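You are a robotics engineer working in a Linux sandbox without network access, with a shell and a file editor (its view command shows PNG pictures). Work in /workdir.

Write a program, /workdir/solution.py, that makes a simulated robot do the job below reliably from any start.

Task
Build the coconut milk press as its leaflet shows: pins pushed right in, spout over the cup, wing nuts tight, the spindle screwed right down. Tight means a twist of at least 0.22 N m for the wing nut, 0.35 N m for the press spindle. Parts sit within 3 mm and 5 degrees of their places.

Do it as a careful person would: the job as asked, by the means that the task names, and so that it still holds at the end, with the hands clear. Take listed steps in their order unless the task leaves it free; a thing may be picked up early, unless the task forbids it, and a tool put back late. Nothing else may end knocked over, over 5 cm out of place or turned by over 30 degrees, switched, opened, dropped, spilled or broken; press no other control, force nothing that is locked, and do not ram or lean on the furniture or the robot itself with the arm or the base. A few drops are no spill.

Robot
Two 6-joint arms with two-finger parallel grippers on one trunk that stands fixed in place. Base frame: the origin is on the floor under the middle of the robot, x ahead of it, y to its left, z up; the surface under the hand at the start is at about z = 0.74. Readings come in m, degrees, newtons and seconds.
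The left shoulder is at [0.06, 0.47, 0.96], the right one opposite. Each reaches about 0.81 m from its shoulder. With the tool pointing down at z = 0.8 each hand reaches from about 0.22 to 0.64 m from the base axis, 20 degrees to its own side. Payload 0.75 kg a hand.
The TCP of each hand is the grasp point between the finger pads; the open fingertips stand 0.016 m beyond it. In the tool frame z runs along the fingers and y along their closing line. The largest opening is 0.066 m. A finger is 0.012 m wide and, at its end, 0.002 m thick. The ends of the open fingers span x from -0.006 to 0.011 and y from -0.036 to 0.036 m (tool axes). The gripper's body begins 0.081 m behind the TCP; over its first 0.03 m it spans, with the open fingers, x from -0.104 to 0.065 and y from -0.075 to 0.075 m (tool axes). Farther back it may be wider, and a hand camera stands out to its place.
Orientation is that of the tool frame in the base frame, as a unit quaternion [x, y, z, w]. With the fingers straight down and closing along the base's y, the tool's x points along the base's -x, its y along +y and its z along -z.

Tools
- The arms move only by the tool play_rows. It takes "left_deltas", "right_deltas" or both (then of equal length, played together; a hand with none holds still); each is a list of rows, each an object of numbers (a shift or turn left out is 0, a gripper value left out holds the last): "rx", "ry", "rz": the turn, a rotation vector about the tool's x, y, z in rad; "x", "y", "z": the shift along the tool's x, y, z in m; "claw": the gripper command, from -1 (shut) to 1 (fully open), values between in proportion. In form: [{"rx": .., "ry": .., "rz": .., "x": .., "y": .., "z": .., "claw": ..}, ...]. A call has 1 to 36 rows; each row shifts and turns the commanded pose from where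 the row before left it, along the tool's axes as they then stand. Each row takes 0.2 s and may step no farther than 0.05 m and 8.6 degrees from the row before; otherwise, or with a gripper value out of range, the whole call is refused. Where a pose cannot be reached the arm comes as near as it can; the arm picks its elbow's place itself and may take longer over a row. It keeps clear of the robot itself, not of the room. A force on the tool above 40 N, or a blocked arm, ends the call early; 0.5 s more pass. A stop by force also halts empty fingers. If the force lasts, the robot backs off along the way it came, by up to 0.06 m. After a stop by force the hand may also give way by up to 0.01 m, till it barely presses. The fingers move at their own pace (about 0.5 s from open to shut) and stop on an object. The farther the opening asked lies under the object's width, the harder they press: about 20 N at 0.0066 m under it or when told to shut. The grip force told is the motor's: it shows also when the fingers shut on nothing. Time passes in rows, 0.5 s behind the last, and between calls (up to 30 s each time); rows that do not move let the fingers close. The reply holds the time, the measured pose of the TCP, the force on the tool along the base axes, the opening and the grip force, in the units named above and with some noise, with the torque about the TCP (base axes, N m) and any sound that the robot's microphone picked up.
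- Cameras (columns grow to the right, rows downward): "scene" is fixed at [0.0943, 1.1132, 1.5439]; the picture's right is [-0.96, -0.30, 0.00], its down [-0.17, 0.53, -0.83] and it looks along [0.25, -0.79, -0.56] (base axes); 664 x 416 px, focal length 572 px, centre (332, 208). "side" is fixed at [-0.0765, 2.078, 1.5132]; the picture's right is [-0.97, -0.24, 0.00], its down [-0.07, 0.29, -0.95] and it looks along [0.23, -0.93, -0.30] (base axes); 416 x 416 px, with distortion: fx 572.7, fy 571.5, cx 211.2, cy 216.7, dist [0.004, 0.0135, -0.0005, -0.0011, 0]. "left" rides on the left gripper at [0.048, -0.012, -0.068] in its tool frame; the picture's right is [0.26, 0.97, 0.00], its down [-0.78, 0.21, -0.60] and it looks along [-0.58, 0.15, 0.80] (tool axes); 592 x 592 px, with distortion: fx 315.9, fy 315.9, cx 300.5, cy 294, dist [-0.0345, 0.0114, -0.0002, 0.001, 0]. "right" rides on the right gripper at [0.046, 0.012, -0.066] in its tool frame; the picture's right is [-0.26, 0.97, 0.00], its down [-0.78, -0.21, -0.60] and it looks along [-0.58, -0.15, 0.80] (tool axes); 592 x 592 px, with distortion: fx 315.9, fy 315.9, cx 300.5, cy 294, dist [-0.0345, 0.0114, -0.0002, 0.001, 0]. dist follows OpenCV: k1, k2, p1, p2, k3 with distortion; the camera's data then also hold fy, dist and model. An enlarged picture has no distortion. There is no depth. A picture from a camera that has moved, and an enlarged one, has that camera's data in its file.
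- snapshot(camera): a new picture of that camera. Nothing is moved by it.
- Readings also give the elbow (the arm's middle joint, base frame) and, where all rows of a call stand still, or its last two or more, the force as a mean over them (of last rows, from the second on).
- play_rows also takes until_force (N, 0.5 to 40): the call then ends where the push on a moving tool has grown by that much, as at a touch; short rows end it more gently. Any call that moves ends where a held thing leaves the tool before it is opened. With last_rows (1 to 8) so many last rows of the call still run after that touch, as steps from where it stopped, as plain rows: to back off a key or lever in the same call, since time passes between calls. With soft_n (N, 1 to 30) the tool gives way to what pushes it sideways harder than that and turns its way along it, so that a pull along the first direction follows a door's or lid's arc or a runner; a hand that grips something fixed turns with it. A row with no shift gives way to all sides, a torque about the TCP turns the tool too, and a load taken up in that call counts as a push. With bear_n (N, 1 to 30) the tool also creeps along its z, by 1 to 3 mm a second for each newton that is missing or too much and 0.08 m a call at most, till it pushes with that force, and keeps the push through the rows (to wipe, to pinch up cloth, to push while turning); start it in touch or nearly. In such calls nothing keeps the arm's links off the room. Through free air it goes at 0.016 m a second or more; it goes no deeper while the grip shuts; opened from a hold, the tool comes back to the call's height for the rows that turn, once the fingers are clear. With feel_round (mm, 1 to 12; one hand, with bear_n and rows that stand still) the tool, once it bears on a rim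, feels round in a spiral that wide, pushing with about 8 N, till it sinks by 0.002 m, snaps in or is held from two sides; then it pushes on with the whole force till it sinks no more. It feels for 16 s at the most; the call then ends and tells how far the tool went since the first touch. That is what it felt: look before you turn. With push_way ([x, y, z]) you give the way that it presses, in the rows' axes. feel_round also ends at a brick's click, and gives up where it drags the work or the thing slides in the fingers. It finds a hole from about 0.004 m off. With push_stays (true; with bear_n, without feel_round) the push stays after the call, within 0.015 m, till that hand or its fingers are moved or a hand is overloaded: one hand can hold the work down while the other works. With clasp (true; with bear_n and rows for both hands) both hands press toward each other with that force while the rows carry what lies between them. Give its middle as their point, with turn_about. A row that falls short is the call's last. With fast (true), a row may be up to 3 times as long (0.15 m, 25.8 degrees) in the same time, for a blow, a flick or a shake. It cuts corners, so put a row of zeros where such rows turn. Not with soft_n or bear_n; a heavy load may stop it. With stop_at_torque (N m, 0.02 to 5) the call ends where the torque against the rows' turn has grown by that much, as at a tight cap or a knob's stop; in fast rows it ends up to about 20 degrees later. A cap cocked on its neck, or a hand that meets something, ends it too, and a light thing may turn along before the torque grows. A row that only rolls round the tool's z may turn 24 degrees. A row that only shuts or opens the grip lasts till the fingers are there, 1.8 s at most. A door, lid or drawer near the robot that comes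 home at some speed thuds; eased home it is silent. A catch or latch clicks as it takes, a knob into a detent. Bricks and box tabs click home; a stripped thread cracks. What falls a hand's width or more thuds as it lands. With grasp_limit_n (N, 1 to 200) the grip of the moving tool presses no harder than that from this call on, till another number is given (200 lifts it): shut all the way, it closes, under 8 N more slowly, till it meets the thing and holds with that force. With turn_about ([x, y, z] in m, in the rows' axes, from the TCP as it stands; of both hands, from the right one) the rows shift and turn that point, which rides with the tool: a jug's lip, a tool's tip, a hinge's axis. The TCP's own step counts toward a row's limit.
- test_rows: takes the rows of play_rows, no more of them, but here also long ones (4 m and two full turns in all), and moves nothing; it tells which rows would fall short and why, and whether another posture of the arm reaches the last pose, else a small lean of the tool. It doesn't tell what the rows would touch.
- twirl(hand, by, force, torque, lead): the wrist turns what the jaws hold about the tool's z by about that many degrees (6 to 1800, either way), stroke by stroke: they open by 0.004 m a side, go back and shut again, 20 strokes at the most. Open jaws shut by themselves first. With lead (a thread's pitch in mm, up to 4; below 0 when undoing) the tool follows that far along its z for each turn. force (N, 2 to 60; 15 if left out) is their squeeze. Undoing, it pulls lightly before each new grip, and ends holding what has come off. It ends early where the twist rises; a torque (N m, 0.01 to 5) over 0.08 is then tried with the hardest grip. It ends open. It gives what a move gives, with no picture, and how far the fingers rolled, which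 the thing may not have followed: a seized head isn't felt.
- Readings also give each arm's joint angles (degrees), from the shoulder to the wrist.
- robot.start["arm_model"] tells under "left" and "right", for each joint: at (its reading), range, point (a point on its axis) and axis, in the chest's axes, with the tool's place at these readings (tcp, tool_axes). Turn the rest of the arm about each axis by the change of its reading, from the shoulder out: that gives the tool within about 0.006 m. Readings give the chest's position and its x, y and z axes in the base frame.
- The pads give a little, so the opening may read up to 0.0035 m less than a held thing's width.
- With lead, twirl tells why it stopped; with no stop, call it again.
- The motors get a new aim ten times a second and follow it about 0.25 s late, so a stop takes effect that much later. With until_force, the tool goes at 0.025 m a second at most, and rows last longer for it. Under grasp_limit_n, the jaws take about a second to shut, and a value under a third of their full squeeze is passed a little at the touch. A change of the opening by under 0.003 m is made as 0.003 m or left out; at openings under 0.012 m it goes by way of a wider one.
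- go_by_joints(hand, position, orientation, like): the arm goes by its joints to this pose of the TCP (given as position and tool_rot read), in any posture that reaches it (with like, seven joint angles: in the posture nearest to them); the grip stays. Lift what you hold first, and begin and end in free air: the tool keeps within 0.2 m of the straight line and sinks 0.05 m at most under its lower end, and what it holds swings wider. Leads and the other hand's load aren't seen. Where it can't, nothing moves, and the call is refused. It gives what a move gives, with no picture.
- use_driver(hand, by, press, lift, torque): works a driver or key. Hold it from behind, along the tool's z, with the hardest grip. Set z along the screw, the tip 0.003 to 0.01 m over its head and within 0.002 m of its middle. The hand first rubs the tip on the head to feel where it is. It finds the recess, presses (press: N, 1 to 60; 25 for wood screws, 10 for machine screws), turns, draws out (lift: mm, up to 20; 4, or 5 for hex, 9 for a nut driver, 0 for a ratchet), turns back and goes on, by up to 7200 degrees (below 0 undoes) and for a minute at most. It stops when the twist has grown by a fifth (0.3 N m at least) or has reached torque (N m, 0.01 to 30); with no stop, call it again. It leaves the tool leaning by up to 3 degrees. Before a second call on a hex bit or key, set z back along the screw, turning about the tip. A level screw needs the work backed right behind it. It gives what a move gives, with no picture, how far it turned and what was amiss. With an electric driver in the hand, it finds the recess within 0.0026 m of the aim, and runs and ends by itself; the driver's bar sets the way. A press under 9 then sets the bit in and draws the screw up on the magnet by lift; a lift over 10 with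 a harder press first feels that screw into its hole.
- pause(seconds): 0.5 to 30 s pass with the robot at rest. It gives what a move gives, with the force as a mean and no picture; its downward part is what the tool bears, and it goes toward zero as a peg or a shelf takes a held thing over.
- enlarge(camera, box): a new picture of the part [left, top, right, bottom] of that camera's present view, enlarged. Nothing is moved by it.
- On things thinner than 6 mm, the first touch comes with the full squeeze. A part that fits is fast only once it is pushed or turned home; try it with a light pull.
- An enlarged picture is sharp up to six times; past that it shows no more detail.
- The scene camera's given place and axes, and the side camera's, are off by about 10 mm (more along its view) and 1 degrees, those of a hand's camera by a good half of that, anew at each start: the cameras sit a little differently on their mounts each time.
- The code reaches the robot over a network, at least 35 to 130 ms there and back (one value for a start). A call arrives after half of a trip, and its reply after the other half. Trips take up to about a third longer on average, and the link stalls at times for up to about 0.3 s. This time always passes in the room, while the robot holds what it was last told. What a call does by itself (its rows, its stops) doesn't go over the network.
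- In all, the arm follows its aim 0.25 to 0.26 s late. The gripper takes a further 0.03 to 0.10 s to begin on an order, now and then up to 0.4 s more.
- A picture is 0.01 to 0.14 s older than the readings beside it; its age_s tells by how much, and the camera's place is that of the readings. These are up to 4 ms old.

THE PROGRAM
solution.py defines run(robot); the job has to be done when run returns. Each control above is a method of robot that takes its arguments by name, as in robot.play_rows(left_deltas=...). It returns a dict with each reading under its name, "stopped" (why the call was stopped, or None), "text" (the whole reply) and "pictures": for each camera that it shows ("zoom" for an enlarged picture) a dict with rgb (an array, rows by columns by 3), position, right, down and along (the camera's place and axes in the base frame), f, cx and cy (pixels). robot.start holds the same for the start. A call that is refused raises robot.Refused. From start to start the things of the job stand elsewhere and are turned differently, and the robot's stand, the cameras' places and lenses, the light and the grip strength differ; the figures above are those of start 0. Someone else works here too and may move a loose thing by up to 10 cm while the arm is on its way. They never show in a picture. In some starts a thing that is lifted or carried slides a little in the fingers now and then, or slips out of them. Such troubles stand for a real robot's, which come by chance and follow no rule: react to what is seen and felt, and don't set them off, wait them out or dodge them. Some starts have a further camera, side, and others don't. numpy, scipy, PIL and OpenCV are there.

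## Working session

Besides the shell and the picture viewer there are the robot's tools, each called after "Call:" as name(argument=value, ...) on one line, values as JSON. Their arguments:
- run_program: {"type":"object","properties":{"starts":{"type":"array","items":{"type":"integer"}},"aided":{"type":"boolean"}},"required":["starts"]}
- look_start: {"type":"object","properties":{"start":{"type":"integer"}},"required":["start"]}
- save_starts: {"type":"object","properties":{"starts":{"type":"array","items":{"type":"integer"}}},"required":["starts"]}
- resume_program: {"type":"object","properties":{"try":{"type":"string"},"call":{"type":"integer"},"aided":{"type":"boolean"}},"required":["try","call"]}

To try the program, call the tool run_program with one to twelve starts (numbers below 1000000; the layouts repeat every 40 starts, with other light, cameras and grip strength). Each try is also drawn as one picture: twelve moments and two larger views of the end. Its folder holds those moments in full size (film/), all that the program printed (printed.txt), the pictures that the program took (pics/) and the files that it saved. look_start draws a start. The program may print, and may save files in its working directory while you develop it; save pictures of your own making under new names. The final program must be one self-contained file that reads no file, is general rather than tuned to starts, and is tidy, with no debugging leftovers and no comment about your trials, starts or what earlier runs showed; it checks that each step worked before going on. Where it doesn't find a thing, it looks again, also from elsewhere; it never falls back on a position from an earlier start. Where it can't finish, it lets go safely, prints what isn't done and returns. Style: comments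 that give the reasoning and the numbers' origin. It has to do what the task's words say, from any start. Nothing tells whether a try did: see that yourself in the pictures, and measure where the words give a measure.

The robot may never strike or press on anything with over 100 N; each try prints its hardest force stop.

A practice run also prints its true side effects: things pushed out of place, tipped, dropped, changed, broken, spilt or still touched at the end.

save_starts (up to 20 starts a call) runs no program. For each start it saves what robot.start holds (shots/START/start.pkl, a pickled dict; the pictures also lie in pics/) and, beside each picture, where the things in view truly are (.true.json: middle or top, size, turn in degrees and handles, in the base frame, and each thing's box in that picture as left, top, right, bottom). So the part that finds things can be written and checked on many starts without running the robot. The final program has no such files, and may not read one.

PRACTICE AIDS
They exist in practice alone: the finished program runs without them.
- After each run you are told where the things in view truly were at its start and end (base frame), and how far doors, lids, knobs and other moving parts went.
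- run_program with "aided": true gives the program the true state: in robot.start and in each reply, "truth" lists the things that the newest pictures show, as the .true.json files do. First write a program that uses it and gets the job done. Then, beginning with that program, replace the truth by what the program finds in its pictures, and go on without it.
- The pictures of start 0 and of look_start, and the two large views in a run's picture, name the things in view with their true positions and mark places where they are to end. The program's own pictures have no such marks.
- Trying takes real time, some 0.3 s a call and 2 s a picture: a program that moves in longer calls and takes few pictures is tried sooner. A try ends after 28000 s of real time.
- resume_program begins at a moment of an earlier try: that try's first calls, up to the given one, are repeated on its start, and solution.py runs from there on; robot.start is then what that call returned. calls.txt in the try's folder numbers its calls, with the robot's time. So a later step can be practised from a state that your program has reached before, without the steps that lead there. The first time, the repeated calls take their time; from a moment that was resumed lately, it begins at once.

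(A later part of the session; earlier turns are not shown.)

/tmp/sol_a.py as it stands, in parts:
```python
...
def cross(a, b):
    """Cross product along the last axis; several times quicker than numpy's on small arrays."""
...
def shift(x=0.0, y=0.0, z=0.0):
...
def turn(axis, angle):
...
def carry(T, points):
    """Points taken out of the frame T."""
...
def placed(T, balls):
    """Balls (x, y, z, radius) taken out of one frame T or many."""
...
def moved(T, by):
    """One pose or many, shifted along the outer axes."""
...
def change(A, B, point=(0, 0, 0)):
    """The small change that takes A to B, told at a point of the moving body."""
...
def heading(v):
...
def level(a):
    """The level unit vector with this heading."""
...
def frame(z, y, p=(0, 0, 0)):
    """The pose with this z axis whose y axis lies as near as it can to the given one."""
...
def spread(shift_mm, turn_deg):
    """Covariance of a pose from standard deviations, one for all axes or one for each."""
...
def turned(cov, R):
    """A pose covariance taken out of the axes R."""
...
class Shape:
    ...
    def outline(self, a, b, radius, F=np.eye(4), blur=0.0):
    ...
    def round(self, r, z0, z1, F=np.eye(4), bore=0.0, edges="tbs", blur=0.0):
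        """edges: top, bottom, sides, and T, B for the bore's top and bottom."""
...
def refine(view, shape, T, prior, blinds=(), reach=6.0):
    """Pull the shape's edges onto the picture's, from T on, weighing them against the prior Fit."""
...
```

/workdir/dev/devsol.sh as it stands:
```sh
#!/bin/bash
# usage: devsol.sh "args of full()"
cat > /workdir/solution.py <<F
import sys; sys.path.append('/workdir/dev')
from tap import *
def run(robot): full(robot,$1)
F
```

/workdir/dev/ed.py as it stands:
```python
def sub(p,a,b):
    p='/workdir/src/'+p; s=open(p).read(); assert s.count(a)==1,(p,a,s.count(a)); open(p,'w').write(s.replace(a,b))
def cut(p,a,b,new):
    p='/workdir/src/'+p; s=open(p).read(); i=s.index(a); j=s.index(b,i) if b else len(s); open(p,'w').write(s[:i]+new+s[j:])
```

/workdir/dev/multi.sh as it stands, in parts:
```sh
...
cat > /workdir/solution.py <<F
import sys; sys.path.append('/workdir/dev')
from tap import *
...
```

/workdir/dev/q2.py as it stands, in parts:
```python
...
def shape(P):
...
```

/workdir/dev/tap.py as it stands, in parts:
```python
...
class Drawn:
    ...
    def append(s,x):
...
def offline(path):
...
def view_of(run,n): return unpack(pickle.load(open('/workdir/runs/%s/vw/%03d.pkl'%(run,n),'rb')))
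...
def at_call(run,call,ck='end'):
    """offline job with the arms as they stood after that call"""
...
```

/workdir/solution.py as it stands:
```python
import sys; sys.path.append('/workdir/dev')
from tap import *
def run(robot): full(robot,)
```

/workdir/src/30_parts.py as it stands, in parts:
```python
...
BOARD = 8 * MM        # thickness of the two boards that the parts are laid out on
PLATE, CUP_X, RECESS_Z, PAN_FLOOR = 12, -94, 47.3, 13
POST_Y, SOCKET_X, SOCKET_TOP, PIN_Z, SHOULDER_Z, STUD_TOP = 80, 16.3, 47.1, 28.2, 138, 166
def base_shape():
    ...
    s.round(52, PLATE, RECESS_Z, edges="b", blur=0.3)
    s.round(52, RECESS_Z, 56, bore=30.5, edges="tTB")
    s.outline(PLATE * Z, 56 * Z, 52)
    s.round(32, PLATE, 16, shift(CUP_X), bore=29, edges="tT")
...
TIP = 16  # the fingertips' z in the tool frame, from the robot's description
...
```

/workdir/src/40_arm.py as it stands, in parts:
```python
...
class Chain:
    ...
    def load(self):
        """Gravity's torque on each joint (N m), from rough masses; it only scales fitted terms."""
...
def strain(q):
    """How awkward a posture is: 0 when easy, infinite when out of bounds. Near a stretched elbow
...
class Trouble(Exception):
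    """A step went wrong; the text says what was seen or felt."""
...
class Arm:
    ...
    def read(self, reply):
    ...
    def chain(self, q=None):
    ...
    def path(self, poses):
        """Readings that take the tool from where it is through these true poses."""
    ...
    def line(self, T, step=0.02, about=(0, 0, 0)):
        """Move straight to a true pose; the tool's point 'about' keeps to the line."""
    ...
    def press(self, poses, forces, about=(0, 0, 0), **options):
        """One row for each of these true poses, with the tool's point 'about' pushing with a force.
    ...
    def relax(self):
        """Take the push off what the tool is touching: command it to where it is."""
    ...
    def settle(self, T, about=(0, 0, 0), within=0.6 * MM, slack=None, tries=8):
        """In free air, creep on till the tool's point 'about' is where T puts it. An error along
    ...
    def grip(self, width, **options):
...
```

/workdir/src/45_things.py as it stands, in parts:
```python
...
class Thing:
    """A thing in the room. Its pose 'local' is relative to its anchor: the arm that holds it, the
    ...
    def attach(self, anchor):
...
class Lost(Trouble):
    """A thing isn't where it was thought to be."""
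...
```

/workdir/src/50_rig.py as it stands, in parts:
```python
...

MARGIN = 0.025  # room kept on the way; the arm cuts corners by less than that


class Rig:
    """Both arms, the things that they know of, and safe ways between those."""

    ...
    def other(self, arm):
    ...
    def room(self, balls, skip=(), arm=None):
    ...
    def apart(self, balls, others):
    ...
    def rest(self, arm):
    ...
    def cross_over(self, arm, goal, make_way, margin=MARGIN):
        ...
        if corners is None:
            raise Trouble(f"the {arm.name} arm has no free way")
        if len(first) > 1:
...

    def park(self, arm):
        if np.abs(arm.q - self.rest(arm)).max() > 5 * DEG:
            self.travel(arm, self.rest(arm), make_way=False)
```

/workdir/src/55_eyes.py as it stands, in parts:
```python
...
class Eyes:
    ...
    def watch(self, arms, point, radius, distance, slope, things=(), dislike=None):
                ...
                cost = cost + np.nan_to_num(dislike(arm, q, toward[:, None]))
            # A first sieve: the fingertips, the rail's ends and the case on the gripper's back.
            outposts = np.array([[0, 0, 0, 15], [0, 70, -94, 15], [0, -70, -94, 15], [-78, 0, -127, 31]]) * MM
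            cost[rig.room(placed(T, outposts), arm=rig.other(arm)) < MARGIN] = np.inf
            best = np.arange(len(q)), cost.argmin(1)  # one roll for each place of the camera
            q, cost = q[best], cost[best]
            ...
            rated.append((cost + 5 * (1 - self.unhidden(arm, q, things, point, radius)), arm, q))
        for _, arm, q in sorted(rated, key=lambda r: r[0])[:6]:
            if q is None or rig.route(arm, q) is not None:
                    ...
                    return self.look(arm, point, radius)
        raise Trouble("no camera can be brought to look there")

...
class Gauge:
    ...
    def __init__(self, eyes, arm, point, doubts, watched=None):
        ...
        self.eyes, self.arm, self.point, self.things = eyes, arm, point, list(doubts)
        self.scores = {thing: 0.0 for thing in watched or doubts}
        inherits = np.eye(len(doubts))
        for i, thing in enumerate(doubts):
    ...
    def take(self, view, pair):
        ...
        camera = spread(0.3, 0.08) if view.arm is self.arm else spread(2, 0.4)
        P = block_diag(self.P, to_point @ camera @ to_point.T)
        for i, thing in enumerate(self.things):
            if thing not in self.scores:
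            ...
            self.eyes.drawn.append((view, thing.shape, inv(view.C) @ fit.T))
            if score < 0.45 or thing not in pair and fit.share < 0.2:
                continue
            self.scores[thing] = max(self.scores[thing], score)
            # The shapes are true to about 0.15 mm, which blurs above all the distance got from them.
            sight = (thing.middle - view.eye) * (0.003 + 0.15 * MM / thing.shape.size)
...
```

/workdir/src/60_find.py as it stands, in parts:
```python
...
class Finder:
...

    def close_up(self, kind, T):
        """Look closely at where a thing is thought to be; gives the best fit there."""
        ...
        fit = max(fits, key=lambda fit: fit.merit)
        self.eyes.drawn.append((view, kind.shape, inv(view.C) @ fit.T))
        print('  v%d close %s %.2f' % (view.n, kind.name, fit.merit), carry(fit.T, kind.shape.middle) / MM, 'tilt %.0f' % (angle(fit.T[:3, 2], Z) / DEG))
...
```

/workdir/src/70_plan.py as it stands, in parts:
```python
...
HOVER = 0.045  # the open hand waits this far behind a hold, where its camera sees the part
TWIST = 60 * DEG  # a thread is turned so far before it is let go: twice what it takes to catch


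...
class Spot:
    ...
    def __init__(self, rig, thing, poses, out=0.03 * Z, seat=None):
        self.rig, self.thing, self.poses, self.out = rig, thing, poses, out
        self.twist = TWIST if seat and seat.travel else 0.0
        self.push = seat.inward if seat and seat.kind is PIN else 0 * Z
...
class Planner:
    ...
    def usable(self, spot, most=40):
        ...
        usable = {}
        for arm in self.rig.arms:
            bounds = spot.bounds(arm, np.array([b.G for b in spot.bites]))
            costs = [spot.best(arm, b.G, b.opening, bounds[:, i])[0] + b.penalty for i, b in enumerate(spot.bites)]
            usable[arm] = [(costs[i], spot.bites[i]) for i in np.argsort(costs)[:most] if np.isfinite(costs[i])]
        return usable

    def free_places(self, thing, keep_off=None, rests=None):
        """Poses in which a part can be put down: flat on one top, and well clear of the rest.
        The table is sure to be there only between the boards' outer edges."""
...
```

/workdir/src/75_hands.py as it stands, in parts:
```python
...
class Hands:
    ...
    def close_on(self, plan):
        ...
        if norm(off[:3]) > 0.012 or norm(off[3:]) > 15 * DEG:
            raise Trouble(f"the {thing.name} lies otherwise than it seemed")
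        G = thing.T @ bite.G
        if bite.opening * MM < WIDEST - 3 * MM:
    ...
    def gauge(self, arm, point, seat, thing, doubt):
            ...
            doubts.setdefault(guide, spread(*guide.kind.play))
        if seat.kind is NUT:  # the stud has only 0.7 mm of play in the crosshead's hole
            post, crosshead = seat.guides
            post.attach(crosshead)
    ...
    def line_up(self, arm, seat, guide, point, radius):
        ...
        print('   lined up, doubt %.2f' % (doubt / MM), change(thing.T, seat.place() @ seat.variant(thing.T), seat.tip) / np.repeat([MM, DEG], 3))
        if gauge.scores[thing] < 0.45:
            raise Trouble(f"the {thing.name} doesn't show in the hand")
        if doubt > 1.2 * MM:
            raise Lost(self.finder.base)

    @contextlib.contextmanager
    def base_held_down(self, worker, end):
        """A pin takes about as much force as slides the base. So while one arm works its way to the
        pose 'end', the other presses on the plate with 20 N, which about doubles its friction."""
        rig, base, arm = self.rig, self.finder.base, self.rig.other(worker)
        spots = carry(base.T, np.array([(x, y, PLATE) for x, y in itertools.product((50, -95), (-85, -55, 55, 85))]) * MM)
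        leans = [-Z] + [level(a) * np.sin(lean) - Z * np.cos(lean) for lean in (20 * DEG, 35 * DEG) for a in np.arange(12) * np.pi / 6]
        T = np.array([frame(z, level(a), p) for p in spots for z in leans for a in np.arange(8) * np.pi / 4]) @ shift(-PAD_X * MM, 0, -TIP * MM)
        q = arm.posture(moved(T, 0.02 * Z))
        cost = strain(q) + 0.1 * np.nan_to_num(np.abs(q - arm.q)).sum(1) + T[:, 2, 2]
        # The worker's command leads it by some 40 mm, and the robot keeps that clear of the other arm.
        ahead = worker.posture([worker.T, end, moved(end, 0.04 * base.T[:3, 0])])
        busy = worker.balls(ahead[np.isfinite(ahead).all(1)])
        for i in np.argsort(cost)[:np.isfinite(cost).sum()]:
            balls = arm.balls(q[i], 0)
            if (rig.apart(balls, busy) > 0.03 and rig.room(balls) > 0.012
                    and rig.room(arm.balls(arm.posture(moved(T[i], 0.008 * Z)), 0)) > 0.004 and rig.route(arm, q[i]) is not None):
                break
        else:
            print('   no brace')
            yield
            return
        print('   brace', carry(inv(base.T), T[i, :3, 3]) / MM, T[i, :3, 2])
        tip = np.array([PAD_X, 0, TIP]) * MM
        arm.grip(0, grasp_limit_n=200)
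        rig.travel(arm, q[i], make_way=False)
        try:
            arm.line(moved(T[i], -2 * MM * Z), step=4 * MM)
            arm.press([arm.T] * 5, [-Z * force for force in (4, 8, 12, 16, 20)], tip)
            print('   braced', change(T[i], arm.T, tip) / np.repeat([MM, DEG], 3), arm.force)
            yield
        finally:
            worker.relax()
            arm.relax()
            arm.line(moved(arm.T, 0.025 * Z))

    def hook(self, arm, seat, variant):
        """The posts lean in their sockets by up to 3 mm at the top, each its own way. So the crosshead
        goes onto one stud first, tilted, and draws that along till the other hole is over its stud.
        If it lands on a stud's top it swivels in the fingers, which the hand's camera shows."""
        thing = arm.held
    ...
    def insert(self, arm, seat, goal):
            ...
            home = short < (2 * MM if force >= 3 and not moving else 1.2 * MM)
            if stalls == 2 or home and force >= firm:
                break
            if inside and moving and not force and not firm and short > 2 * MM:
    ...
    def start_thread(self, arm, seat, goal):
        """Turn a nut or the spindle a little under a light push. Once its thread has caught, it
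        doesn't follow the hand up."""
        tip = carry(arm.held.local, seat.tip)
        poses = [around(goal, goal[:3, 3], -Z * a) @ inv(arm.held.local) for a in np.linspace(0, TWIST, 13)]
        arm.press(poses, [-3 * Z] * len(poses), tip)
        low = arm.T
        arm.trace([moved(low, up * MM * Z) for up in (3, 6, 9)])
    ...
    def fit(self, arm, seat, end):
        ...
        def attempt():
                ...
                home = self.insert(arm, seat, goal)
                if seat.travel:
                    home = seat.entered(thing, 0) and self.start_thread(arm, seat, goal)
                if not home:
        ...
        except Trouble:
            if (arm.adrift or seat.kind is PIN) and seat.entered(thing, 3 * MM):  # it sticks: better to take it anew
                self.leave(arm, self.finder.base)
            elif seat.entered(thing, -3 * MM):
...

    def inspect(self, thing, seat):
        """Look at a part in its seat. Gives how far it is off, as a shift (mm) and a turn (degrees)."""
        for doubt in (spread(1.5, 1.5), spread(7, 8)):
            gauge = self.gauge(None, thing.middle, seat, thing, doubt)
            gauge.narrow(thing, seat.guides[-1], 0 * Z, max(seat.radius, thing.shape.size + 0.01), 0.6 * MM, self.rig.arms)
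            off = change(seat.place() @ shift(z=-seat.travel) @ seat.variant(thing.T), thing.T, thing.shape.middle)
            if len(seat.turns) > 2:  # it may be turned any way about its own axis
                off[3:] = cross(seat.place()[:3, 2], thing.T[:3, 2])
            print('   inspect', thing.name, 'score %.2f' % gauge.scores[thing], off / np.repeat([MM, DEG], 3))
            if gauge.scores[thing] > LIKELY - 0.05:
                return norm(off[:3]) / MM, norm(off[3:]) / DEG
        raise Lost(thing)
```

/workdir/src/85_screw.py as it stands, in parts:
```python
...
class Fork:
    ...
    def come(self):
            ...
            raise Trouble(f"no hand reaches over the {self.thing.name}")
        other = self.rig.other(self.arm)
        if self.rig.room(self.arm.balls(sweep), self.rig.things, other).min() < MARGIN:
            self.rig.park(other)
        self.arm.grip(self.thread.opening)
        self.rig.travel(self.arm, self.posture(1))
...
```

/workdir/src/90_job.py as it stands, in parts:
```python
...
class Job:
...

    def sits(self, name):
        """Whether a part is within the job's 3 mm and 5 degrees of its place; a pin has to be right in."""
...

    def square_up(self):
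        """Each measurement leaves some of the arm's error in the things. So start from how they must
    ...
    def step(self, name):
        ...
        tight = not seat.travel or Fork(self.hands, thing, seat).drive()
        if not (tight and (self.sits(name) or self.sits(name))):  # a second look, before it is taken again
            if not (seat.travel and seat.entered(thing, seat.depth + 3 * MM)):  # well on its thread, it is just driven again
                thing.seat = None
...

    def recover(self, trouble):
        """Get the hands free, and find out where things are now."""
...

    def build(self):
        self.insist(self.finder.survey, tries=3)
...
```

```bash
cd /workdir; export OMP_NUM_THREADS=1 OPENBLAS_NUM_THREADS=1; cat > /tmp/e2.py <<'E'
import sys; sys.path.append('/workdir/dev')
from ed import *
cut('60_find.py','    def close_up(self, kind, T):','        self.eyes.drawn.append((view, kind.shape, inv(view.C) @ fit.T))','''    def by_spout(self, view, fit):
        """But for its spout the pan is round, and a fit with the spout out of sight looks flawless.
        So all turns are tried, and only one counts in which the spout itself shows."""
        blinds = self.eyes.blinds(None)
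        fits = [self.pin_down(view, PAN, fit.T @ turn(Z, a), blinds) for a in np.arange(0, 360, 22.5) * DEG]
        for fit in fits:
            spout = refine(view, SPOUT.shape, fit.T, Fit(fit.T, spread(0.5, 0.5)), [(PAN.shape, fit.T, -0.3 * MM), *blinds], 3)
            fit.spout = spout.score * spout.share  # debug
            fit.score *= min(1, 0.5 + 1.2 * spout.score * spout.share)
        return max(fits, key=lambda fit: fit.merit)

    def close_up(self, kind, T):
        """Look closely at where a thing is thought to be; gives the best fit there."""
        guess = Thing(kind, T)
        sights = [guess] + [Thing(SPOUT, T @ turn(Z, a * DEG)) for a in range(0, 360, 60) if kind is PAN]
        view = self.eyes.watch(self.rig.arms, guess.middle, guess.shape.size + 0.02 + 0.02 * (kind is PAN), 0.17 + guess.shape.size, 60, sights)
        fits = [self.close_fit(view, kind, T, self.eyes.blinds(None))]
        if fits[0].merit < SURE or kind is NUT:  # a nut's rests look alike from afar
            fits += self.leads(view, kind, not kind.stands, guess.middle)[:1]
        fit = max(fits, key=lambda fit: fit.merit)
        if kind is PAN:
            fit = self.by_spout(view, fit)
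''')
E
python /tmp/e2.py; cat > /tmp/a.py <<'E'
import sys,glob,re; sys.path.append('/workdir/dev')
from tap import *
print(PAN.shape.size,PAN.shape.middle)
for run in [f.split('/')[-1] for f in sorted(glob.glob('/workdir/runs/040_*')+glob.glob('/workdir/runs/037_*'))]:
    job=offline(run+'/ck_survey.pkl'); F=job.finder; pan=F.found(PAN)[0]; job.rig.things.remove(pan)
    for m in re.finditer(r'v(\d+) close pan (\S+) \[(.*?)\]',open('/workdir/runs/%s/log.txt'%run).read()):
        v=view_of(run,int(m[1])); p=np.array(m[3].split(),float)*MM
        fits=F.leads(v,PAN,False,p)
        if not fits: print(run,m[1],'none'); continue
        t=time.time(); f=F.by_spout(v,fits[0])
        print(run,m[1],m[2],'-> %.2f spout %.2f yaw %.0f (known %.0f) %.1fs'%(f.merit,f.spout,heading(f.T[:3,0])/DEG,heading(pan.T[:3,0])/DEG,time.time()-t))
E
python /tmp/a.py
```

```text
0.07473205470211562 [-0.01  0.    0.01]
037_start24 17 0.84 -> 0.84 spout 0.90 yaw -105 (known -105) 0.9s
037_start25 17 0.86 -> 0.86 spout 0.82 yaw -8 (known -8) 0.9s
037_start26 18 0.86 -> 0.86 spout 0.78 yaw -94 (known -94) 0.9s
037_start27 17 0.82 -> 0.82 spout 0.74 yaw 109 (known 109) 0.9s
037_start28 17 0.87 -> 0.87 spout 0.86 yaw -9 (known -9) 0.9s
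037_start29 17 0.85 -> 0.85 spout 0.74 yaw -85 (known -85) 0.8s
037_start30 17 0.82 -> 0.82 spout 0.74 yaw 120 (known 120) 0.7s
037_start31 17 0.84 -> 0.84 spout 0.85 yaw 4 (known 4) 0.9s
040_start32 18 0.79 -> 0.79 spout 0.71 yaw -112 (known -112) 0.7s
040_start33 17 0.86 -> 0.86 spout 0.86 yaw 54 (known 54) 0.8s
040_start34 18 0.84 -> 0.84 spout 0.81 yaw 177 (known 177) 0.8s
040_start35 17 0.79 -> 0.79 spout 0.89 yaw -56 (known -56) 0.8s
040_start36 18 0.84 -> 0.84 spout 0.88 yaw -114 (known -114) 0.9s
040_start37 18 0.87 -> 0.87 spout 0.89 yaw 111 (known 111) 0.8s
040_start37 99 0.84 -> 0.84 spout 0.76 yaw 128 (known 111) 0.9s
040_start38 19 0.84 -> 0.84 spout 0.85 yaw -151 (known -151) 0.9s
040_start39 17 0.83 -> 0.83 spout 0.83 yaw -4 (known -4) 0.9s
040_start65 17 0.84 -> 0.84 spout 0.85 yaw -8 (known -8) 0.8s
040_start65 110 0.79 -> 0.42 spout 0.00 yaw -143 (known -8) 0.8s
040_start65 119 none
040_start65 121 0.80 -> 0.35 spout 0.00 yaw 16 (known -8) 0.8s
040_start65 124 0.86 -> 0.36 spout 0.16 yaw -101 (known -8) 0.7s
040_start70 19 0.85 -> 0.85 spout 0.80 yaw 120 (known 120) 0.8s
```

```bash
cd /workdir; export OMP_NUM_THREADS=1 OPENBLAS_NUM_THREADS=1; cat > /tmp/e3.py <<'E'
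import sys; sys.path.append('/workdir/dev')
from ed import *
sub('60_find.py','''            fit.spout = spout.score * spout.share  # debug
''','')
# --- watch: a way out of cramped postures
cut('55_eyes.py','        for _, arm, q in sorted(rated, key=lambda r: r[0])[:6]:','        raise Trouble("no camera','''        rated = sorted(rated, key=lambda r: r[0])[:6]
        plain = ((arm, q) for _, arm, q in rated if q is None or rig.route(arm, q) is not None)
        for arm, q in itertools.chain(plain, (r[1:] for r in rated[:3])):  # at last by a way out of a cramped posture
            with contextlib.suppress(HeldBack, NoWay):
                if q is not None:
                    rig.travel(arm, q, make_way=False)
                return self.look(arm, point, radius)
''')
sub('50_rig.py','raise Trouble(f"the {arm.name} arm has no free way")','raise NoWay(f"the {arm.name} arm has no free way")')
sub('50_rig.py','''class Rig:
''','''class NoWay(Trouble):
    """No safe way leads to a posture."""


class Rig:
''')
sub('50_rig.py','''    def park(self, arm):
        if np.abs(arm.q - self.rest(arm)).max() > 5 * DEG:
            self.travel(arm, self.rest(arm), make_way=False)
''','''    def park(self, arm):
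        if np.abs(arm.q - self.rest(arm)).max() > 5 * DEG:
            self.travel(arm, self.rest(arm), make_way=False)

    def park_all(self, arms):
        """Park these arms as far as can be. One may have to wait till the other has gone."""
        for arm in (*arms, *arms[:-1]):
            with contextlib.suppress(Trouble):
                self.park(arm)
''')
# --- gauge: what the last picture showed
sub('55_eyes.py','''        self.scores = {thing: 0.0 for thing in watched or doubts}
''','''        self.scores = {thing: 0.0 for thing in watched or doubts}  # the best of each
        self.missed = set()  # the things that the last picture didn't show where they should be
''')
sub('55_eyes.py','''        P = block_diag(self.P, to_point @ camera @ to_point.T)
''','''        P, self.missed = block_diag(self.P, to_point @ camera @ to_point.T), set()
''')
sub('55_eyes.py','''            if score < 0.45 or thing not in pair and fit.share < 0.2:
                continue
''','''            if score < 0.45 or thing not in pair and fit.share < 0.2:
                self.missed.add(thing)
                continue
''')
sub('75_hands.py','''        if gauge.scores[thing] < 0.45:
            raise Trouble(f"the {thing.name} doesn't show in the hand")
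''','''        if gauge.scores[thing] < 0.45 or doubt > 1.2 * MM and guide not in gauge.missed and thing in gauge.missed:
            raise Trouble(f"the {thing.name} doesn't show in the hand")
''')
sub('75_hands.py','''            raise Trouble(f"the {thing.name} lies otherwise than it seemed")
''','''            # From here the pan's spout may be out of sight, and so the way that it is turned.
            raise Lost(thing) if kind is PAN else Trouble(f"the {thing.name} lies otherwise than it seemed")
''')
# --- inspect: a bad verdict without the guide in the picture
cut('75_hands.py','    def inspect(self, thing, seat):',None,'''    def inspect(self, thing, seat):
        """Look at a part in its seat. Tells whether it is within the job's 3 mm and 5 degrees of
        its place; a pin has to be right in."""
        guide = seat.guides[-1]
        for doubt in (spread(1.5, 1.5), spread(7, 8)):
            gauge = self.gauge(None, thing.middle, seat, thing, doubt)
            gauge.narrow(thing, guide, 0 * Z, max(seat.radius, thing.shape.size + 0.01), 0.6 * MM, self.rig.arms)
            off = change(seat.place() @ shift(z=-seat.travel) @ seat.variant(thing.T), thing.T, thing.shape.middle)
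            if len(seat.turns) > 2:  # it may be turned any way about its own axis
                off[3:] = cross(seat.place()[:3, 2], thing.T[:3, 2])
            print('   inspect', thing.name, 'score %.2f guide %.2f' % (gauge.scores[thing], gauge.scores[guide]), off / np.repeat([MM, DEG], 3))
            seen = gauge.scores[thing] > LIKELY - 0.05
            if seen and norm(off[:3]) < 2.8 * MM and norm(off[3:]) < 4.5 * DEG and (thing.kind is not PIN or seat.short(thing) < 1.3 * MM):
                return True
            if seen and gauge.scores[guide]:
                return False
        # If the guide doesn't show either, the whole press has moved.
        raise Lost(thing if gauge.scores[guide] else self.finder.base)
''')
cut('90_job.py','    def sits(self, name):','    def square_up(self):','')
sub('90_job.py','''        if not (tight and (self.sits(name) or self.sits(name))):  # a second look, before it is taken again
''','''        if not (tight and any(self.hands.inspect(thing, seat) for _ in range(2))):  # a second look, before it is taken again
''')
# --- brace
cut('75_hands.py','    @contextlib.contextmanager','    def hook(self','''    @contextlib.contextmanager
    def base_held_down(self, worker, end):
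        """A pin takes up to 25 N, and some 10 N slide the base. So while one arm works its way to the
        pose 'end', the other presses on the base with 27 N, and with 7 N against the pin's way. The
        nearer it is to the pin's line, the less the base can swing round it."""
        rig, base, arm = self.rig, self.finder.base, self.rig.other(worker)
        spots = [(x, y, PLATE) for x, y in itertools.product((50, -95), (-85, -55, 55, 85))]
        spots += [41.2 * level(a) + PEDESTAL_TOP * Z for a in np.arange(8) * np.pi / 4]
        leans = [-Z] + [level(a) * np.sin(lean) - Z * np.cos(lean) for lean in (20 * DEG, 35 * DEG) for a in np.arange(12) * np.pi / 6]
        tip, way = np.array([PAD_X, 0, TIP]) * MM, base.T[:3, 0]
        T = np.array([frame(z, level(a), p) for p in carry(base.T, np.array(spots) * MM) for z in leans
                      for a in np.arange(8) * np.pi / 4]) @ shift(*-tip)
        q = arm.posture(moved(T, 0.02 * Z))
        beside = np.abs((T[:, :3, 3] - end[:3, 3]) @ base.T[:3, 1])
        cost = strain(q) + 0.1 * np.nan_to_num(np.abs(q - arm.q)).sum(1) + T[:, 2, 2] + 15 * beside
        # The commands lead both arms by some 30 or 40 mm, and the robot keeps those apart.
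        ahead = worker.posture([worker.T, end, moved(end, 0.04 * way)])
        busy = worker.balls(ahead[np.isfinite(ahead).all(1)])
        order = np.argsort(cost)[:np.isfinite(cost).sum()]
        for i in order[rig.room(placed(moved(T[order], 0.02 * Z), OUTPOSTS[1:])) > 0.012]:
            balls = arm.balls(arm.posture([moved(T[i], step) for step in (0.02 * Z, 0.008 * Z, -0.025 * (Z + way))]), 0)
            if (rig.room(balls[0]) > 0.012 and rig.room(balls[1]) > 0.004 and rig.apart(balls, busy).min() > 0.03
                    and rig.route(arm, q[i]) is not None):
                break
        else:
            print('   no brace')
            yield
            return
        print('   brace', carry(inv(base.T) @ T[i], tip) / MM, T[i, :3, 2])
        arm.grip(0, grasp_limit_n=200)
        rig.travel(arm, q[i], make_way=False)
        try:
            arm.settle(moved(T[i], 0.008 * Z), tip, 2 * MM, Z, 2)
            arm.line(moved(T[i], -2 * MM * Z), step=4 * MM)
            forces = [-Z * down - way * back for down, back in ((4, 0), (9, 0), (15, 0), (21, 2), (27, 5), (27, 7))]
            arm.press([arm.T] * len(forces), forces, tip)
            print('   braced', change(T[i], arm.T, tip) / np.repeat([MM, DEG], 3), arm.force)
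            yield
        finally:
            worker.relax()
            print('   unbraced', change(T[i], arm.T, tip) / np.repeat([MM, DEG], 3), arm.force)
            arm.relax()
            arm.line(moved(arm.T, 0.025 * Z))
            rig.park_all([arm])

''')
sub('55_eyes.py','''            # A first sieve: the fingertips, the rail's ends and the case on the gripper's back.
            outposts = np.array([[0, 0, 0, 15], [0, 70, -94, 15], [0, -70, -94, 15], [-78, 0, -127, 31]]) * MM
            cost[rig.room(placed(T, outposts), arm=rig.other(arm)) < MARGIN] = np.inf
''','''            cost[rig.room(placed(T, OUTPOSTS), arm=rig.other(arm)) < MARGIN] = np.inf
''')
sub('50_rig.py','''MARGIN = 0.025  # room kept on the way; the arm cuts corners by less than that
''','''MARGIN = 0.025  # room kept on the way; the arm cuts corners by less than that
# Balls for a first sieve of tool poses: the fingertips, the rail's ends and the case on the gripper's back.
OUTPOSTS = np.array([[0, 0, 0, 15], [0, 70, -94, 15], [0, -70, -94, 15], [-78, 0, -127, 31]]) * MM
''')
sub('30_parts.py','PLATE, CUP_X, RECESS_Z, PAN_FLOOR = 12, -94, 47.3, 13','PLATE, CUP_X, RECESS_Z, PEDESTAL_TOP, PAN_FLOOR = 12, -94, 47.3, 56, 13')
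sub('30_parts.py','''    s.round(52, RECESS_Z, 56, bore=30.5, edges="tTB")
    s.outline(PLATE * Z, 56 * Z, 52)''','''    s.round(52, RECESS_Z, PEDESTAL_TOP, bore=30.5, edges="tTB")
    s.outline(PLATE * Z, PEDESTAL_TOP * Z, 52)''')
sub('75_hands.py','''            if stalls == 2 or home and force >= firm:
''','''            if stalls == 2 or home and force >= firm or short < -4 * MM:  # in the last case the base slides
''')
# --- threads: room for the twist, and none for the spindle
sub('70_plan.py','''TWIST = 60 * DEG  # a thread is turned so far before it is let go: twice what it takes to catch
''','''TWIST = 60 * DEG  # a nut is turned so far before it is let go: twice what it takes to catch
''')
sub('70_plan.py','self.twist = TWIST if seat and seat.travel else 0.0','self.twist = TWIST if seat and seat.kind is NUT else 0.0')
sub('75_hands.py','''        """Turn a nut or the spindle a little under a light push. Once its thread has caught, it
        doesn't follow the hand up."""''','''        """Turn a nut a little under a light push. Once its thread has caught, it doesn't follow the hand up."""''')
sub('75_hands.py','''        arm.press(poses, [-3 * Z] * len(poses), tip)
        low = arm.T''','''        self.rig.make_room(arm, arm.path(poses))
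        arm.press(poses, [-3 * Z] * len(poses), tip)
        low = arm.T''')
sub('75_hands.py','''                if seat.travel:
                    home =''','''                if seat.kind is NUT:
                    home =''')
sub('75_hands.py','''            if (arm.adrift or seat.kind is PIN) and seat.entered(thing, 3 * MM):  # it sticks: better to take it anew
''','''            if (arm.adrift or seat.kind in (PIN, NUT)) and seat.entered(thing, 2 * MM):  # it sticks: better to take it anew
''')
sub('85_screw.py','''        other = self.rig.other(self.arm)
        if self.rig.room(self.arm.balls(sweep), self.rig.things, other).min() < MARGIN:
            self.rig.park(other)
''','''        self.rig.make_room(self.arm, sweep)
''')
# --- recovery
cut('90_job.py','    def recover(self, trouble):','    def build(self):','''    def recover(self, trouble, thorough):
        """Get the hands free, and find out where things are now; if thorough, the base too."""
        rig, base = self.rig, self.finder.base
        lost = [trouble.thing] if isinstance(trouble, Lost) else []
        for arm in rig.arms:
            if arm.held and arm.width < 0.8 * MM:  # the fingers have shut on nothing
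                lost.append(arm.held)
                arm.held.attach(None)
                arm.held = None
            elif arm.tried:  # next time, holds unlike this one come first
                for bite in arm.tried[0].bites:
                    bite.penalty += (0.3 if lost else 0.8) * (norm(change(bite.G, arm.tried[1].G)[3:]) < 25 * DEG)
            arm.tried = arm.held and arm.tried
            with contextlib.suppress(HeldBack):
                self.hands.back_off(arm)
        if thorough and base and base not in lost:
            lost.insert(0, base)
        # From their rests the arms are in neither each other's way nor a camera's.
        rig.park_all([arm for arm in rig.arms if not arm.held])
        if arm := self.holder():
            try:
                self.hands.check_hold(arm)
            except Trouble:
                self.put_aside(arm, self.planner.aside(arm))
        if lost:
            rig.park_all(rig.arms)
        for thing in lost:
            self.finder.find_again(thing)

    def insist(self, action, *arguments, tries=14):
        """Try something till it works, recovering after each mishap. When they mount up, the base
        may have been moved unnoticed."""
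        trouble = None
        for count in range(tries):
            if time.monotonic() > self.deadline:
                raise Stuck("time is up")
            try:
                if trouble:
                    self.recover(trouble, count % 4 == 3)
                return action(*arguments)
            except (Trouble, ValueError) as caught:  # a picture with too little in it can upset a fit
                trouble = caught
                print('!!', __import__('traceback').format_exc(limit=-3) if not isinstance(caught, Trouble) else '')
                print(f"Trouble: {trouble}.")
        raise Stuck(trouble)

''')
sub('90_job.py','''        for arm in self.rig.arms:
            with contextlib.suppress(Trouble):
                self.hands.back_off(arm)
                if arm.held:
                    self.hands.put_down(arm, self.planner.aside(arm))
            with contextlib.suppress(Trouble):
                self.rig.park(arm)
''','''        for arm in self.rig.arms:
            with contextlib.suppress(Trouble):
                self.hands.back_off(arm)
                if arm.held:
                    self.hands.put_down(arm, self.planner.aside(arm))
        self.rig.park_all(self.rig.arms)
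''')
E
python /tmp/e3.py; grep -n "sits\|inspect" src/*.py dev/tap.py | cut -c1-140; grep -h checkpoint runs/040_start38/log.txt runs/040_start36/log.txt
```

```text
src/45_things.py:23:    how loosely it sits in the press (mm, degrees)."""
src/45_things.py:120:    thing that it sits in, or none."""
src/55_eyes.py:99:        """The camera sits differently on its mount each time; the fingers in its picture tell how."""
src/75_hands.py:50:        """Pick a part up, and see how it sits in the hand."""
src/75_hands.py:67:        """Measure how a part sits in the hand. If it has slid down a long way, its upright edges still
src/75_hands.py:335:    def inspect(self, thing, seat):
src/75_hands.py:345:            print('   inspect', thing.name, 'score %.2f guide %.2f' % (gauge.scores[thing], gauge.scores[guide]), off / 
src/90_job.py:26:        """The part that sits in the seat of this name."""
src/90_job.py:151:        if not (tight and any(self.hands.inspect(thing, seat) for _ in range(2))):  # a second look, before it is taken ag
== checkpoint survey call 80 t 154
== checkpoint tow call 196 t 361
== checkpoint cup call 225 t 407
== checkpoint leftpost call 275 t 468
== checkpoint rightpost call 319 t 533
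== checkpoint leftpin call 400 t 785
== checkpoint rightpin call 492 t 1005
== checkpoint pan call 536 t 1110
== checkpoint basket call 566 t 1176
== checkpoint plunger call 599 t 1259
== checkpoint crosshead call 669 t 1456
== checkpoint leftnut call 767 t 1761
== checkpoint rightnut call 901 t 2183
== checkpoint end call 1734 t 3530
== checkpoint survey call 86 t 194
== checkpoint tow call 148 t 303
== checkpoint cup call 183 t 368
== checkpoint leftpost call 221 t 429
== checkpoint rightpost call 267 t 502
== checkpoint leftpin call 345 t 769
== checkpoint end call 519 t 1249
```

```bash
cd /workdir; export OMP_NUM_THREADS=1 OPENBLAS_NUM_THREADS=1; cat > /tmp/a.py <<'E'
import sys,glob,re; sys.path.append('/workdir/dev')
from tap import *
class Done(Exception): pass
for run in [f.split('/')[-1] for f in sorted(glob.glob('/workdir/runs/040_*'))][:10]:
    cks=dict((a,int(b)) for a,b in re.findall(r'checkpoint (\w+) call (\d+)',open('/workdir/runs/%s/log.txt'%run).read()))
    D=pickle.load(open('/workdir/runs/%s/data.pkl'%run,'rb'))
    for a,b,name in (('rightpost','leftpin','left pin'),('leftpin','rightpin','right pin')):
        if b not in cks: continue
        hit=[(c,i) for c,m,A in D if cks[a]<c<cks[b] for i in (0,1) if A[i][2][2]>16 and abs(A[i][2][0])<6]
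        if not hit: continue
        c,i=hit[0]; job=at_call(run,c,a); rig=job.rig; w=rig.arms[1-i]; arm=rig.arms[i]; w.width=.013; arm.q=rig.rest(arm)
        def stop(*a,**k): raise Done
        arm.grip=stop; t=time.time(); print(run,name,w.name,end=' ')
        try:
            with job.hands.base_held_down(w,moved(w.T,.039*job.finder.base.T[:3,0])): pass
        except Done: pass
        print('      %.1fs'%(time.time()-t))
E
python /tmp/a.py | paste - - | sed 's/  */ /g'
```

```text
040_start33 left pin left brace [-29.13 29.13 56. ] [ 0.17 0.3 -0.94]	 0.6s
040_start33 right pin right brace [ 29.13 -29.13 56. ] [-0.17 -0.3 -0.94]	 0.7s
040_start34 left pin left brace [-29.13 29.13 56. ] [ 0.5 0.29 -0.82]	 0.3s
040_start34 right pin right brace [29.13 29.13 56. ] [-0.3 -0.17 -0.94]	 0.7s
040_start35 left pin left brace [29.13 29.13 56. ] [-0.17 0.3 -0.94]	 4.9s
040_start35 right pin right brace [-29.13 -29.13 56. ] [ 0.17 -0.3 -0.94]	 0.6s
040_start36 left pin left brace [-41.2 0. 56. ] [ 0.17 0.3 -0.94]	 0.7s
040_start37 left pin left brace [-29.13 29.13 56. ] [ 0.17 0.3 -0.94]	 0.6s
040_start37 right pin right brace [-29.13 -29.13 56. ] [ 0.17 -0.3 -0.94]	 2.3s
040_start38 left pin left brace [-29.13 29.13 56. ] [ 0.5 0.29 -0.82]	 2.1s
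040_start38 right pin right brace [-95. 55. 12.] [-0.29 -0.5 -0.82]	 1.0s
040_start39 left pin left brace [-29.13 29.13 56. ] [ 0.17 0.3 -0.94]	 0.6s
040_start39 right pin right brace [-95. 55. 12.] [-0.29 -0.5 -0.82]	 1.0s
040_start65 left pin left brace [-29.13 29.13 56. ] [ 0.5 0.29 -0.82]	 2.1s
040_start65 right pin right brace [-95. 55. 12.] [-0.29 -0.5 -0.82]	 1.1s
040_start70 left pin left brace [-29.13 29.13 56. ] [ 0.17 0.3 -0.94]	 0.7s
040_start70 right pin right brace [29.13 29.13 56. ] [-0.5 -0.29 -0.82]	 1.0s
```

```bash
cd /workdir; cat dev/multi.sh; dev/devsol.sh "ck='/workdir/runs/040_start36/ck_leftpin.pkl',upto='right pin'"
```

```text
#!/bin/bash
# usage: multi.sh UPTO ck1 ck2 ... : dev solution that picks the checkpoint whose arms match robot.start
up=$1; shift
cat > /workdir/solution.py <<F
import sys; sys.path.append('/workdir/dev')
from tap import *
CKS=['/workdir/runs/'+c for c in "$*".split()]
def run(robot):
    def d(c):
        arms=pickle.load(open(c,'rb'))['arms']
        return sum(norm(Chain(a['shoulder'],a['q']).T[:3,3]-robot.start[a['name']+'_position']) for a in arms)
    ck=min(CKS,key=d); up='$up'.split(',')
    full(robot,ck=ck,upto=up[CKS.index(ck)%len(up)].replace('_',' '))
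F
```

Call:
resume_program(try="040_start36", call=345)

```text
start 36: the program ran to its end; ended at 818 s after 131 calls; force stops 0; side effects: none; picture: runs/041_start36/film.png
truly, at the start (base frame, m): press base middle [0.493, 0.015, 0.768], turned -90.0 degrees; white milk cup middle [0.382, 0.398, 0.767], turned -88.0 degrees; drip pan middle [0.346, 0.257, 0.763], turned 156.0 degrees; press basket middle [0.531, 0.453, 0.78], turned 125.0 degrees; press plunger middle [0.569, 0.313, 0.785], turned 32.0 degrees; press post middle [0.59, -0.179, 0.831], turned -90.0 degrees; locking pin middle [0.332, -0.198, 0.747], turned 0.0 degrees; press post middle [0.59, -0.239, 0.831], turned -90.0 degrees; locking pin middle [0.395, -0.239, 0.755], turned -90.0 degrees; press crosshead middle [0.5, -0.264, 0.761], turned -90.0 degrees; wing nut middle [0.368, -0.356, 0.756], turned 90.0 degrees; wing nut middle [0.434, -0.433, 0.748], turned -105.0 degrees; press spindle middle [0.58, -0.36, 0.76], turned -73.0 degrees; press frame board middle [0.49, -0.264, 0.765], turned -90.0 degrees; press basket board middle [0.445, 0.333, 0.744], turned -92.0 degrees; stirrer pan middle [0.68, -0.565, 0.776], turned -90.0 degrees
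truly, at the end (base frame, m): press base middle [0.357, 0.036, 0.768], turned -86.0 degrees; white milk cup middle [0.297, 0.032, 0.771], turned 79.0 degrees; drip pan middle [0.347, 0.267, 0.763], turned 172.0 degrees; press basket middle [0.531, 0.453, 0.78], turned 125.0 degrees; press plunger middle [0.569, 0.313, 0.785], turned 32.0 degrees; press post middle [0.395, -0.042, 0.835], turned -86.0 degrees; locking pin middle [0.384, -0.042, 0.768], turned -87.0 degrees; press post middle [0.384, 0.118, 0.835], turned -87.0 degrees; locking pin middle [0.373, 0.117, 0.768], turned -88.0 degrees; press crosshead middle [0.5, -0.264, 0.761], turned -90.0 degrees; wing nut middle [0.368, -0.356, 0.756], turned 90.0 degrees; wing nut middle [0.434, -0.433, 0.748], turned -105.0 degrees; press spindle middle [0.579, -0.359, 0.76], turned -73.0 degrees; press basket board middle [0.445, 0.333, 0.744], turned -92.0 degrees; press frame board middle [0.49, -0.264, 0.765], turned -90.0 degrees
Trouble: the pin doesn't sit right.
Giving up: stop here.
Not done: pan, basket, plunger, crosshead, left nut, right nut, spindle.
== cpu 25 s, mem 198 MB, robot 817.8 s, wall 242
```

```bash
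cd /workdir; W=150 dev/lg 041_start36 "## right pin" | grep -v "hover\|hold\|width" | head -70; dev/devsol.sh "ck='/workdir/runs/040_start38/ck_rightnut.pkl'"
```

```text
## right pin
right pin plan 4.93 False ('right', ([0. , 0. , 5.9]), 50.6, 0, 0, ([ 0.38, -0.18, 0.76])) 15.5s
 v3 close pin 0.89 [ 382.44 -180.95 756.33] tilt 90
 put down 0.89 [ 0.79 0.07 0.51 0.35 0.28 -0.07]
right pin plan 1.58 True ('right', ([ 0., 0., -13.]), 14.3, 40, 40, ([ 0.38, -0.04, 0.77])) 0.6s
 lined up, doubt 0.35 [39.11 3.67 -0.25 0.02 -0.22 0.14]
 brace [41.2 -0. 56. ] [-0.3 -0.17 -0.94]
 braced [ 0.15 1.14 1.63 0.16 -0.66 -1.34] [13.3 -3.4 33.4]
 F 0 short 28.8 [-0.31 0.35] [-4.2 -6.9 1.8]
 F 3 short 28.3 [-0.38 0.25] [-4.9 -3.9 0.1]
 F 5 short 27.9 [-0.51 0.21] [-4.9 3.5 -5.5]
 F 8 short 27.2 [-0.73 0.02] [-8.2 2.2 -4.6]
 F 11 short 26.0 [-0.9 -0.31] [-10.9 2.2 -4.7]
 F 11 short 25.2 [-1.49 -0.33] [-13.2 -4.3 0.4]
 F 13 short 23.7 [-1.72 -0.03] [-13.3 0.1 -5.2]
 F 13 short 22.9 [-1.98 -0.11] [-15.4 -3.4 -1.6]
 F 13 short 22.5 [-1.98 -0.05] [-17.7 -6.3 0.4]
 F 16 short 18.1 [-3.46 -0.42] [-13. 5.1 -5.4]
 F 16 short 15.9 [-3.71 -0.59] [-19.2 -6. 0.3]
 F 16 short 13.7 [-3.62 -0.08] [-19.1 -5.8 0.1]
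 F 16 short 11.7 [-3.77 -0.02] [-18.1 -4.8 -0.1]
 F 16 short 11.2 [-3.69 0.23] [-21.1 -8.7 0.9]
 F 19 short 9.0 [-3.38 0.16] [-18.2 3.1 -6.5]
 F 19 short 8.7 [-3.26 0.16] [-23.4 -7.8 0.4]
 F 21 short 7.4 [-3.01 0.53] [-20.5 2.8 -5.6]
 F 21 short 7.2 [-3.02 0.57] [-25.1 -7.9 0.3]
 F 24 short 5.5 [-2.93 0.6 ] [-19.7 2.7 -7. ]
 F 24 short 5.3 [-2.89 0.7 ] [-21.6 -2.8 -9.7]
 F 25 short 3.7 [-2.9 0.8] [-19.1 2.5 -10. ]
 F 25 short 3.5 [-2.9 0.67] [-21.1 -2.9 -10.1]
 F 25 short 1.4 [-2.74 0.82] [-18.6 6.4 -7.7]
 F 25 short 1.4 [-2.7 0.97] [-22.2 -3.8 -8.7]
 unbraced [ 0.04 1.39 1.52 0.28 -0.97 -1.51] [ 9. -1.8 32.8]
 inspect pin score 0.76 guide 0.88 [-4.5 -0.44 0.12 -0.09 1.31 1.68]
 inspect pin score 0.79 guide 0.87 [-4.59 -0.43 -0.01 -0.15 2.03 1.65]
Trouble: the pin doesn't sit right.
right pin plan 0.41 True ('right', ([ 0., 0., -13.]), 14.3, 38, 40, ([ 0.38, -0.04, 0.77])) 0.0s
 lined up, doubt 0.28 [ 4.58 -0.01 0.83 -0.07 -2. -0.24]
 brace [29.13 29.13 56. ] [-0.3 -0.17 -0.94]
 braced [ 1.06 -0.54 1.55 -0.55 -0.68 -0.99] [11.5 -2.5 38.3]
 F 0 short 4.5 [0.97 0.25] [-0.8 -1.2 2.8]
 F 3 short 4.2 [0.76 0.48] [-6.4 -4.3 3.6]
 F 5 short 4.3 [0.66 0.52] [-7.4 1.6 -4.5]
 F 8 short 3.8 [0.46 0.59] [-9.5 -0.4 -3.6]
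 F 11 short 2.9 [0.19 0.83] [-11.9 2.5 -4.4]
 F 11 short 1.7 [0.24 0.85] [-12.8 2.8 -2.2]
 F 11 short 1.4 [0.28 0.87] [-16.3 -5.8 -2.1]
 F 13 short 0.2 [0.15 0.78] [-16.9 -4.5 -3.6]
 unbraced [ 1.04 -0.43 1.47 -0.61 -0.75 -1.03] [ 9.7 -1.9 36.6]
 inspect pin score 0.82 guide 0.88 [-0.63 0.2 -0.33 0.03 -0.38 -0.2 ]
== checkpoint rightpin call 475 t 239
Giving up: stop here.
Not done: pan, basket, plunger, crosshead, left nut, right nut, spindle.
== cpu 25 s, mem 198 MB, robot 817.8 s, wall 242
== checkpoint end call 476 t 242
```

```bash
cd /workdir; python - <<'E'
import sys; sys.path.append('/workdir/dev')
from ed import *
sub('75_hands.py','((4, 0), (9, 0), (15, 0), (21, 2), (27, 5), (27, 7))','((4, 0), (9, 0), (15, 0), (20, 2), (22, 5), (22, 7))')
sub('75_hands.py','presses on the base with 27 N','presses on the base with 22 N')
E
cat solution.py
```

```text
import sys; sys.path.append('/workdir/dev')
from tap import *
def run(robot): full(robot,ck='/workdir/runs/040_start38/ck_rightnut.pkl')
```

Call:
resume_program(try="040_start38", call=901)

```text
start 38: the program ran to its end; ended at 1764 s after 98 calls; force stops 2, the hardest at 41 N; side effects: none; picture: runs/042_start38/film.png
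truly, at the start (base frame, m): press base middle [0.54, 0.073, 0.768], turned -86.0 degrees; white milk cup middle [0.385, 0.493, 0.767], turned -92.0 degrees; drip pan middle [0.405, 0.296, 0.763], turned 119.0 degrees; press basket middle [0.619, 0.45, 0.78], turned -19.0 degrees; press plunger middle [0.569, 0.314, 0.785], turned -76.0 degrees; press post middle [0.61, -0.125, 0.831], turned -88.0 degrees; locking pin middle [0.434, -0.082, 0.755], turned -6.0 degrees; press post middle [0.612, -0.185, 0.831], turned -88.0 degrees; locking pin middle [0.394, -0.231, 0.755], turned 158.0 degrees; press crosshead middle [0.523, -0.212, 0.761], turned -88.0 degrees; wing nut middle [0.351, -0.299, 0.749], turned 63.0 degrees; wing nut middle [0.465, -0.264, 0.756], turned -16.0 degrees; press spindle middle [0.649, -0.32, 0.76], turned -151.0 degrees; press basket board middle [0.506, 0.362, 0.744], turned -99.0 degrees; press frame board middle [0.513, -0.213, 0.765], turned -88.0 degrees
truly, at the end (base frame, m): press base middle [0.384, 0.041, 0.768], turned -96.0 degrees; white milk cup middle [0.323, 0.046, 0.771], turned -157.0 degrees; drip pan middle [0.404, 0.039, 0.803], turned -96.0 degrees; press basket middle [0.418, 0.037, 0.832], turned -115.0 degrees; press plunger middle [0.418, 0.037, 0.837], turned -112.0 degrees; press post middle [0.408, -0.042, 0.835], turned -97.0 degrees; locking pin middle [0.397, -0.041, 0.768], turned -97.0 degrees; press post middle [0.424, 0.118, 0.835], turned -97.0 degrees; locking pin middle [0.413, 0.119, 0.768], turned -98.0 degrees; press crosshead middle [0.417, 0.038, 0.903], turned -96.0 degrees; wing nut middle [0.409, -0.042, 0.917], turned -156.0 degrees; wing nut middle [0.425, 0.118, 0.917], turned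 158.0 degrees; press spindle middle [0.417, 0.038, 0.919], turned 99.0 degrees; press basket board middle [0.506, 0.362, 0.744], turned -99.0 degrees
The press is built.
== cpu 6 s, mem 193 MB, robot 1764.0 s, wall 255
```

```bash
cd /workdir; W=130 dev/lg 042_start38 "## spindle" | grep -v "stroke\|^ F " | head -50; grep -n "STOP" runs/040_start38/log.txt | grep -v "torque" | cut -c1-150 | head
```

```text
## spindle
spindle plan 1.30 True ('right', ([ 0., 0., 55.]), 24, 15, 90, ([0.43, 0.04, 0.89])) 0.1s
 v0 hover 0.84 [-0.57 0.26 -0.36 1.64 -4.71 0.9 ]
 width 23.2 of 24.0 [-0.43 1.01 0.01 0.16 0. 0.13]
 v1 hold 0.70 share 0.46 [-0.02 -0.36 0.34 0.22 0.63 -0.04]
 v2 hold 0.74 share 0.41 [-0.09 -0.03 -3.05 0.04 0.09 -1.67]
 lined up, doubt 0.20 [ 0.95 0.25 -25.75 0.52 -1.33 0.53]
 fork left lean 10 cost 0.88
 v5 fork 0.92 z 886.6 [ 1.35 -0.22 -1.05 -0.11 -1.1 -0.08]
 v6 fork 0.92 z 886.2 [ 1.98 0.11 -0.19 -0.02 0.08 4.95]
 v7 fork 0.91 z 885.1 [ 0.42 0.03 -1.02 -0. 0.34 5.11]
 v8 fork 0.94 z 884.3 [ 0.58 -0.27 -0.83 0.09 0.64 6.02]
 v9 fork 0.93 z 883.8 [-1.03 0.07 -0.43 0.02 0.62 4.46]
 v10 fork 0.93 z 882.4 [-0.95 0.08 -1.38 0.11 0.61 6.01]
 v11 fork 0.95 z 881.3 [-0.7 -0.1 -1.07 0.07 0.64 6.27]
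 v12 fork 0.94 z 880.5 [-0.94 0.23 -0.78 0.07 0.64 5.96]
 v13 fork 0.94 z 879.7 [-0.75 0.27 -0.78 0.11 0.64 5.75]
 v14 fork 0.95 z 878.5 [-1.01 0.08 -1.12 0.06 0.48 4.84]
 v15 fork 0.94 z 877.5 [-0.81 0.02 -1.01 0.12 0.63 5.85]
 v16 fork 0.93 z 876.6 [-0.63 -0.01 -0.86 0.1 0.58 4.86]
 v17 fork 0.92 z 875.9 [-0.95 -0.02 -0.64 0.12 0.65 6.02]
 STOP 986 stopped in row 18 (left hand): the torque grew by the amount asked; the commanded pose is now the measured one
 roll 71 twist 0.08
 roll 78 twist 0.60
 roll 86 twist 0.75
 roll 90 twist 0.90
 v18 fork 0.96 z 874.6 [-2.03 0.39 -0.46 -0. 0.03 5.7 ]
 inspect spindle score 0.84 guide 0.88 [ 0.07 -0.03 0.18 -0.08 0.12 0. ]
== checkpoint spindle call 997 t 251
The press is built.
== cpu 6 s, mem 193 MB, robot 1764.0 s, wall 255
== checkpoint end call 999 t 255
70:   STOP 134 stopped in row 3 (left hand): the force on the tool passed its limit at 41 N (the readings are from after the 
87:   STOP 164 stopped in row 3 (left hand): the force on the tool passed its limit at 41 N (the readings are from after the 
681:   STOP 1079 stopped in row 4 (right hand): the held thing left the tool; the commanded pose is now the measured one
800:   STOP 1456 stopped in row 4 (right hand): the held thing left the tool; the commanded pose is now the measured one
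```

```bash
cd /workdir; rm -rf /tmp/src_bak7; cp -r src /tmp/src_bak7; dev/devsol.sh ""
```

```text
(no output)
```

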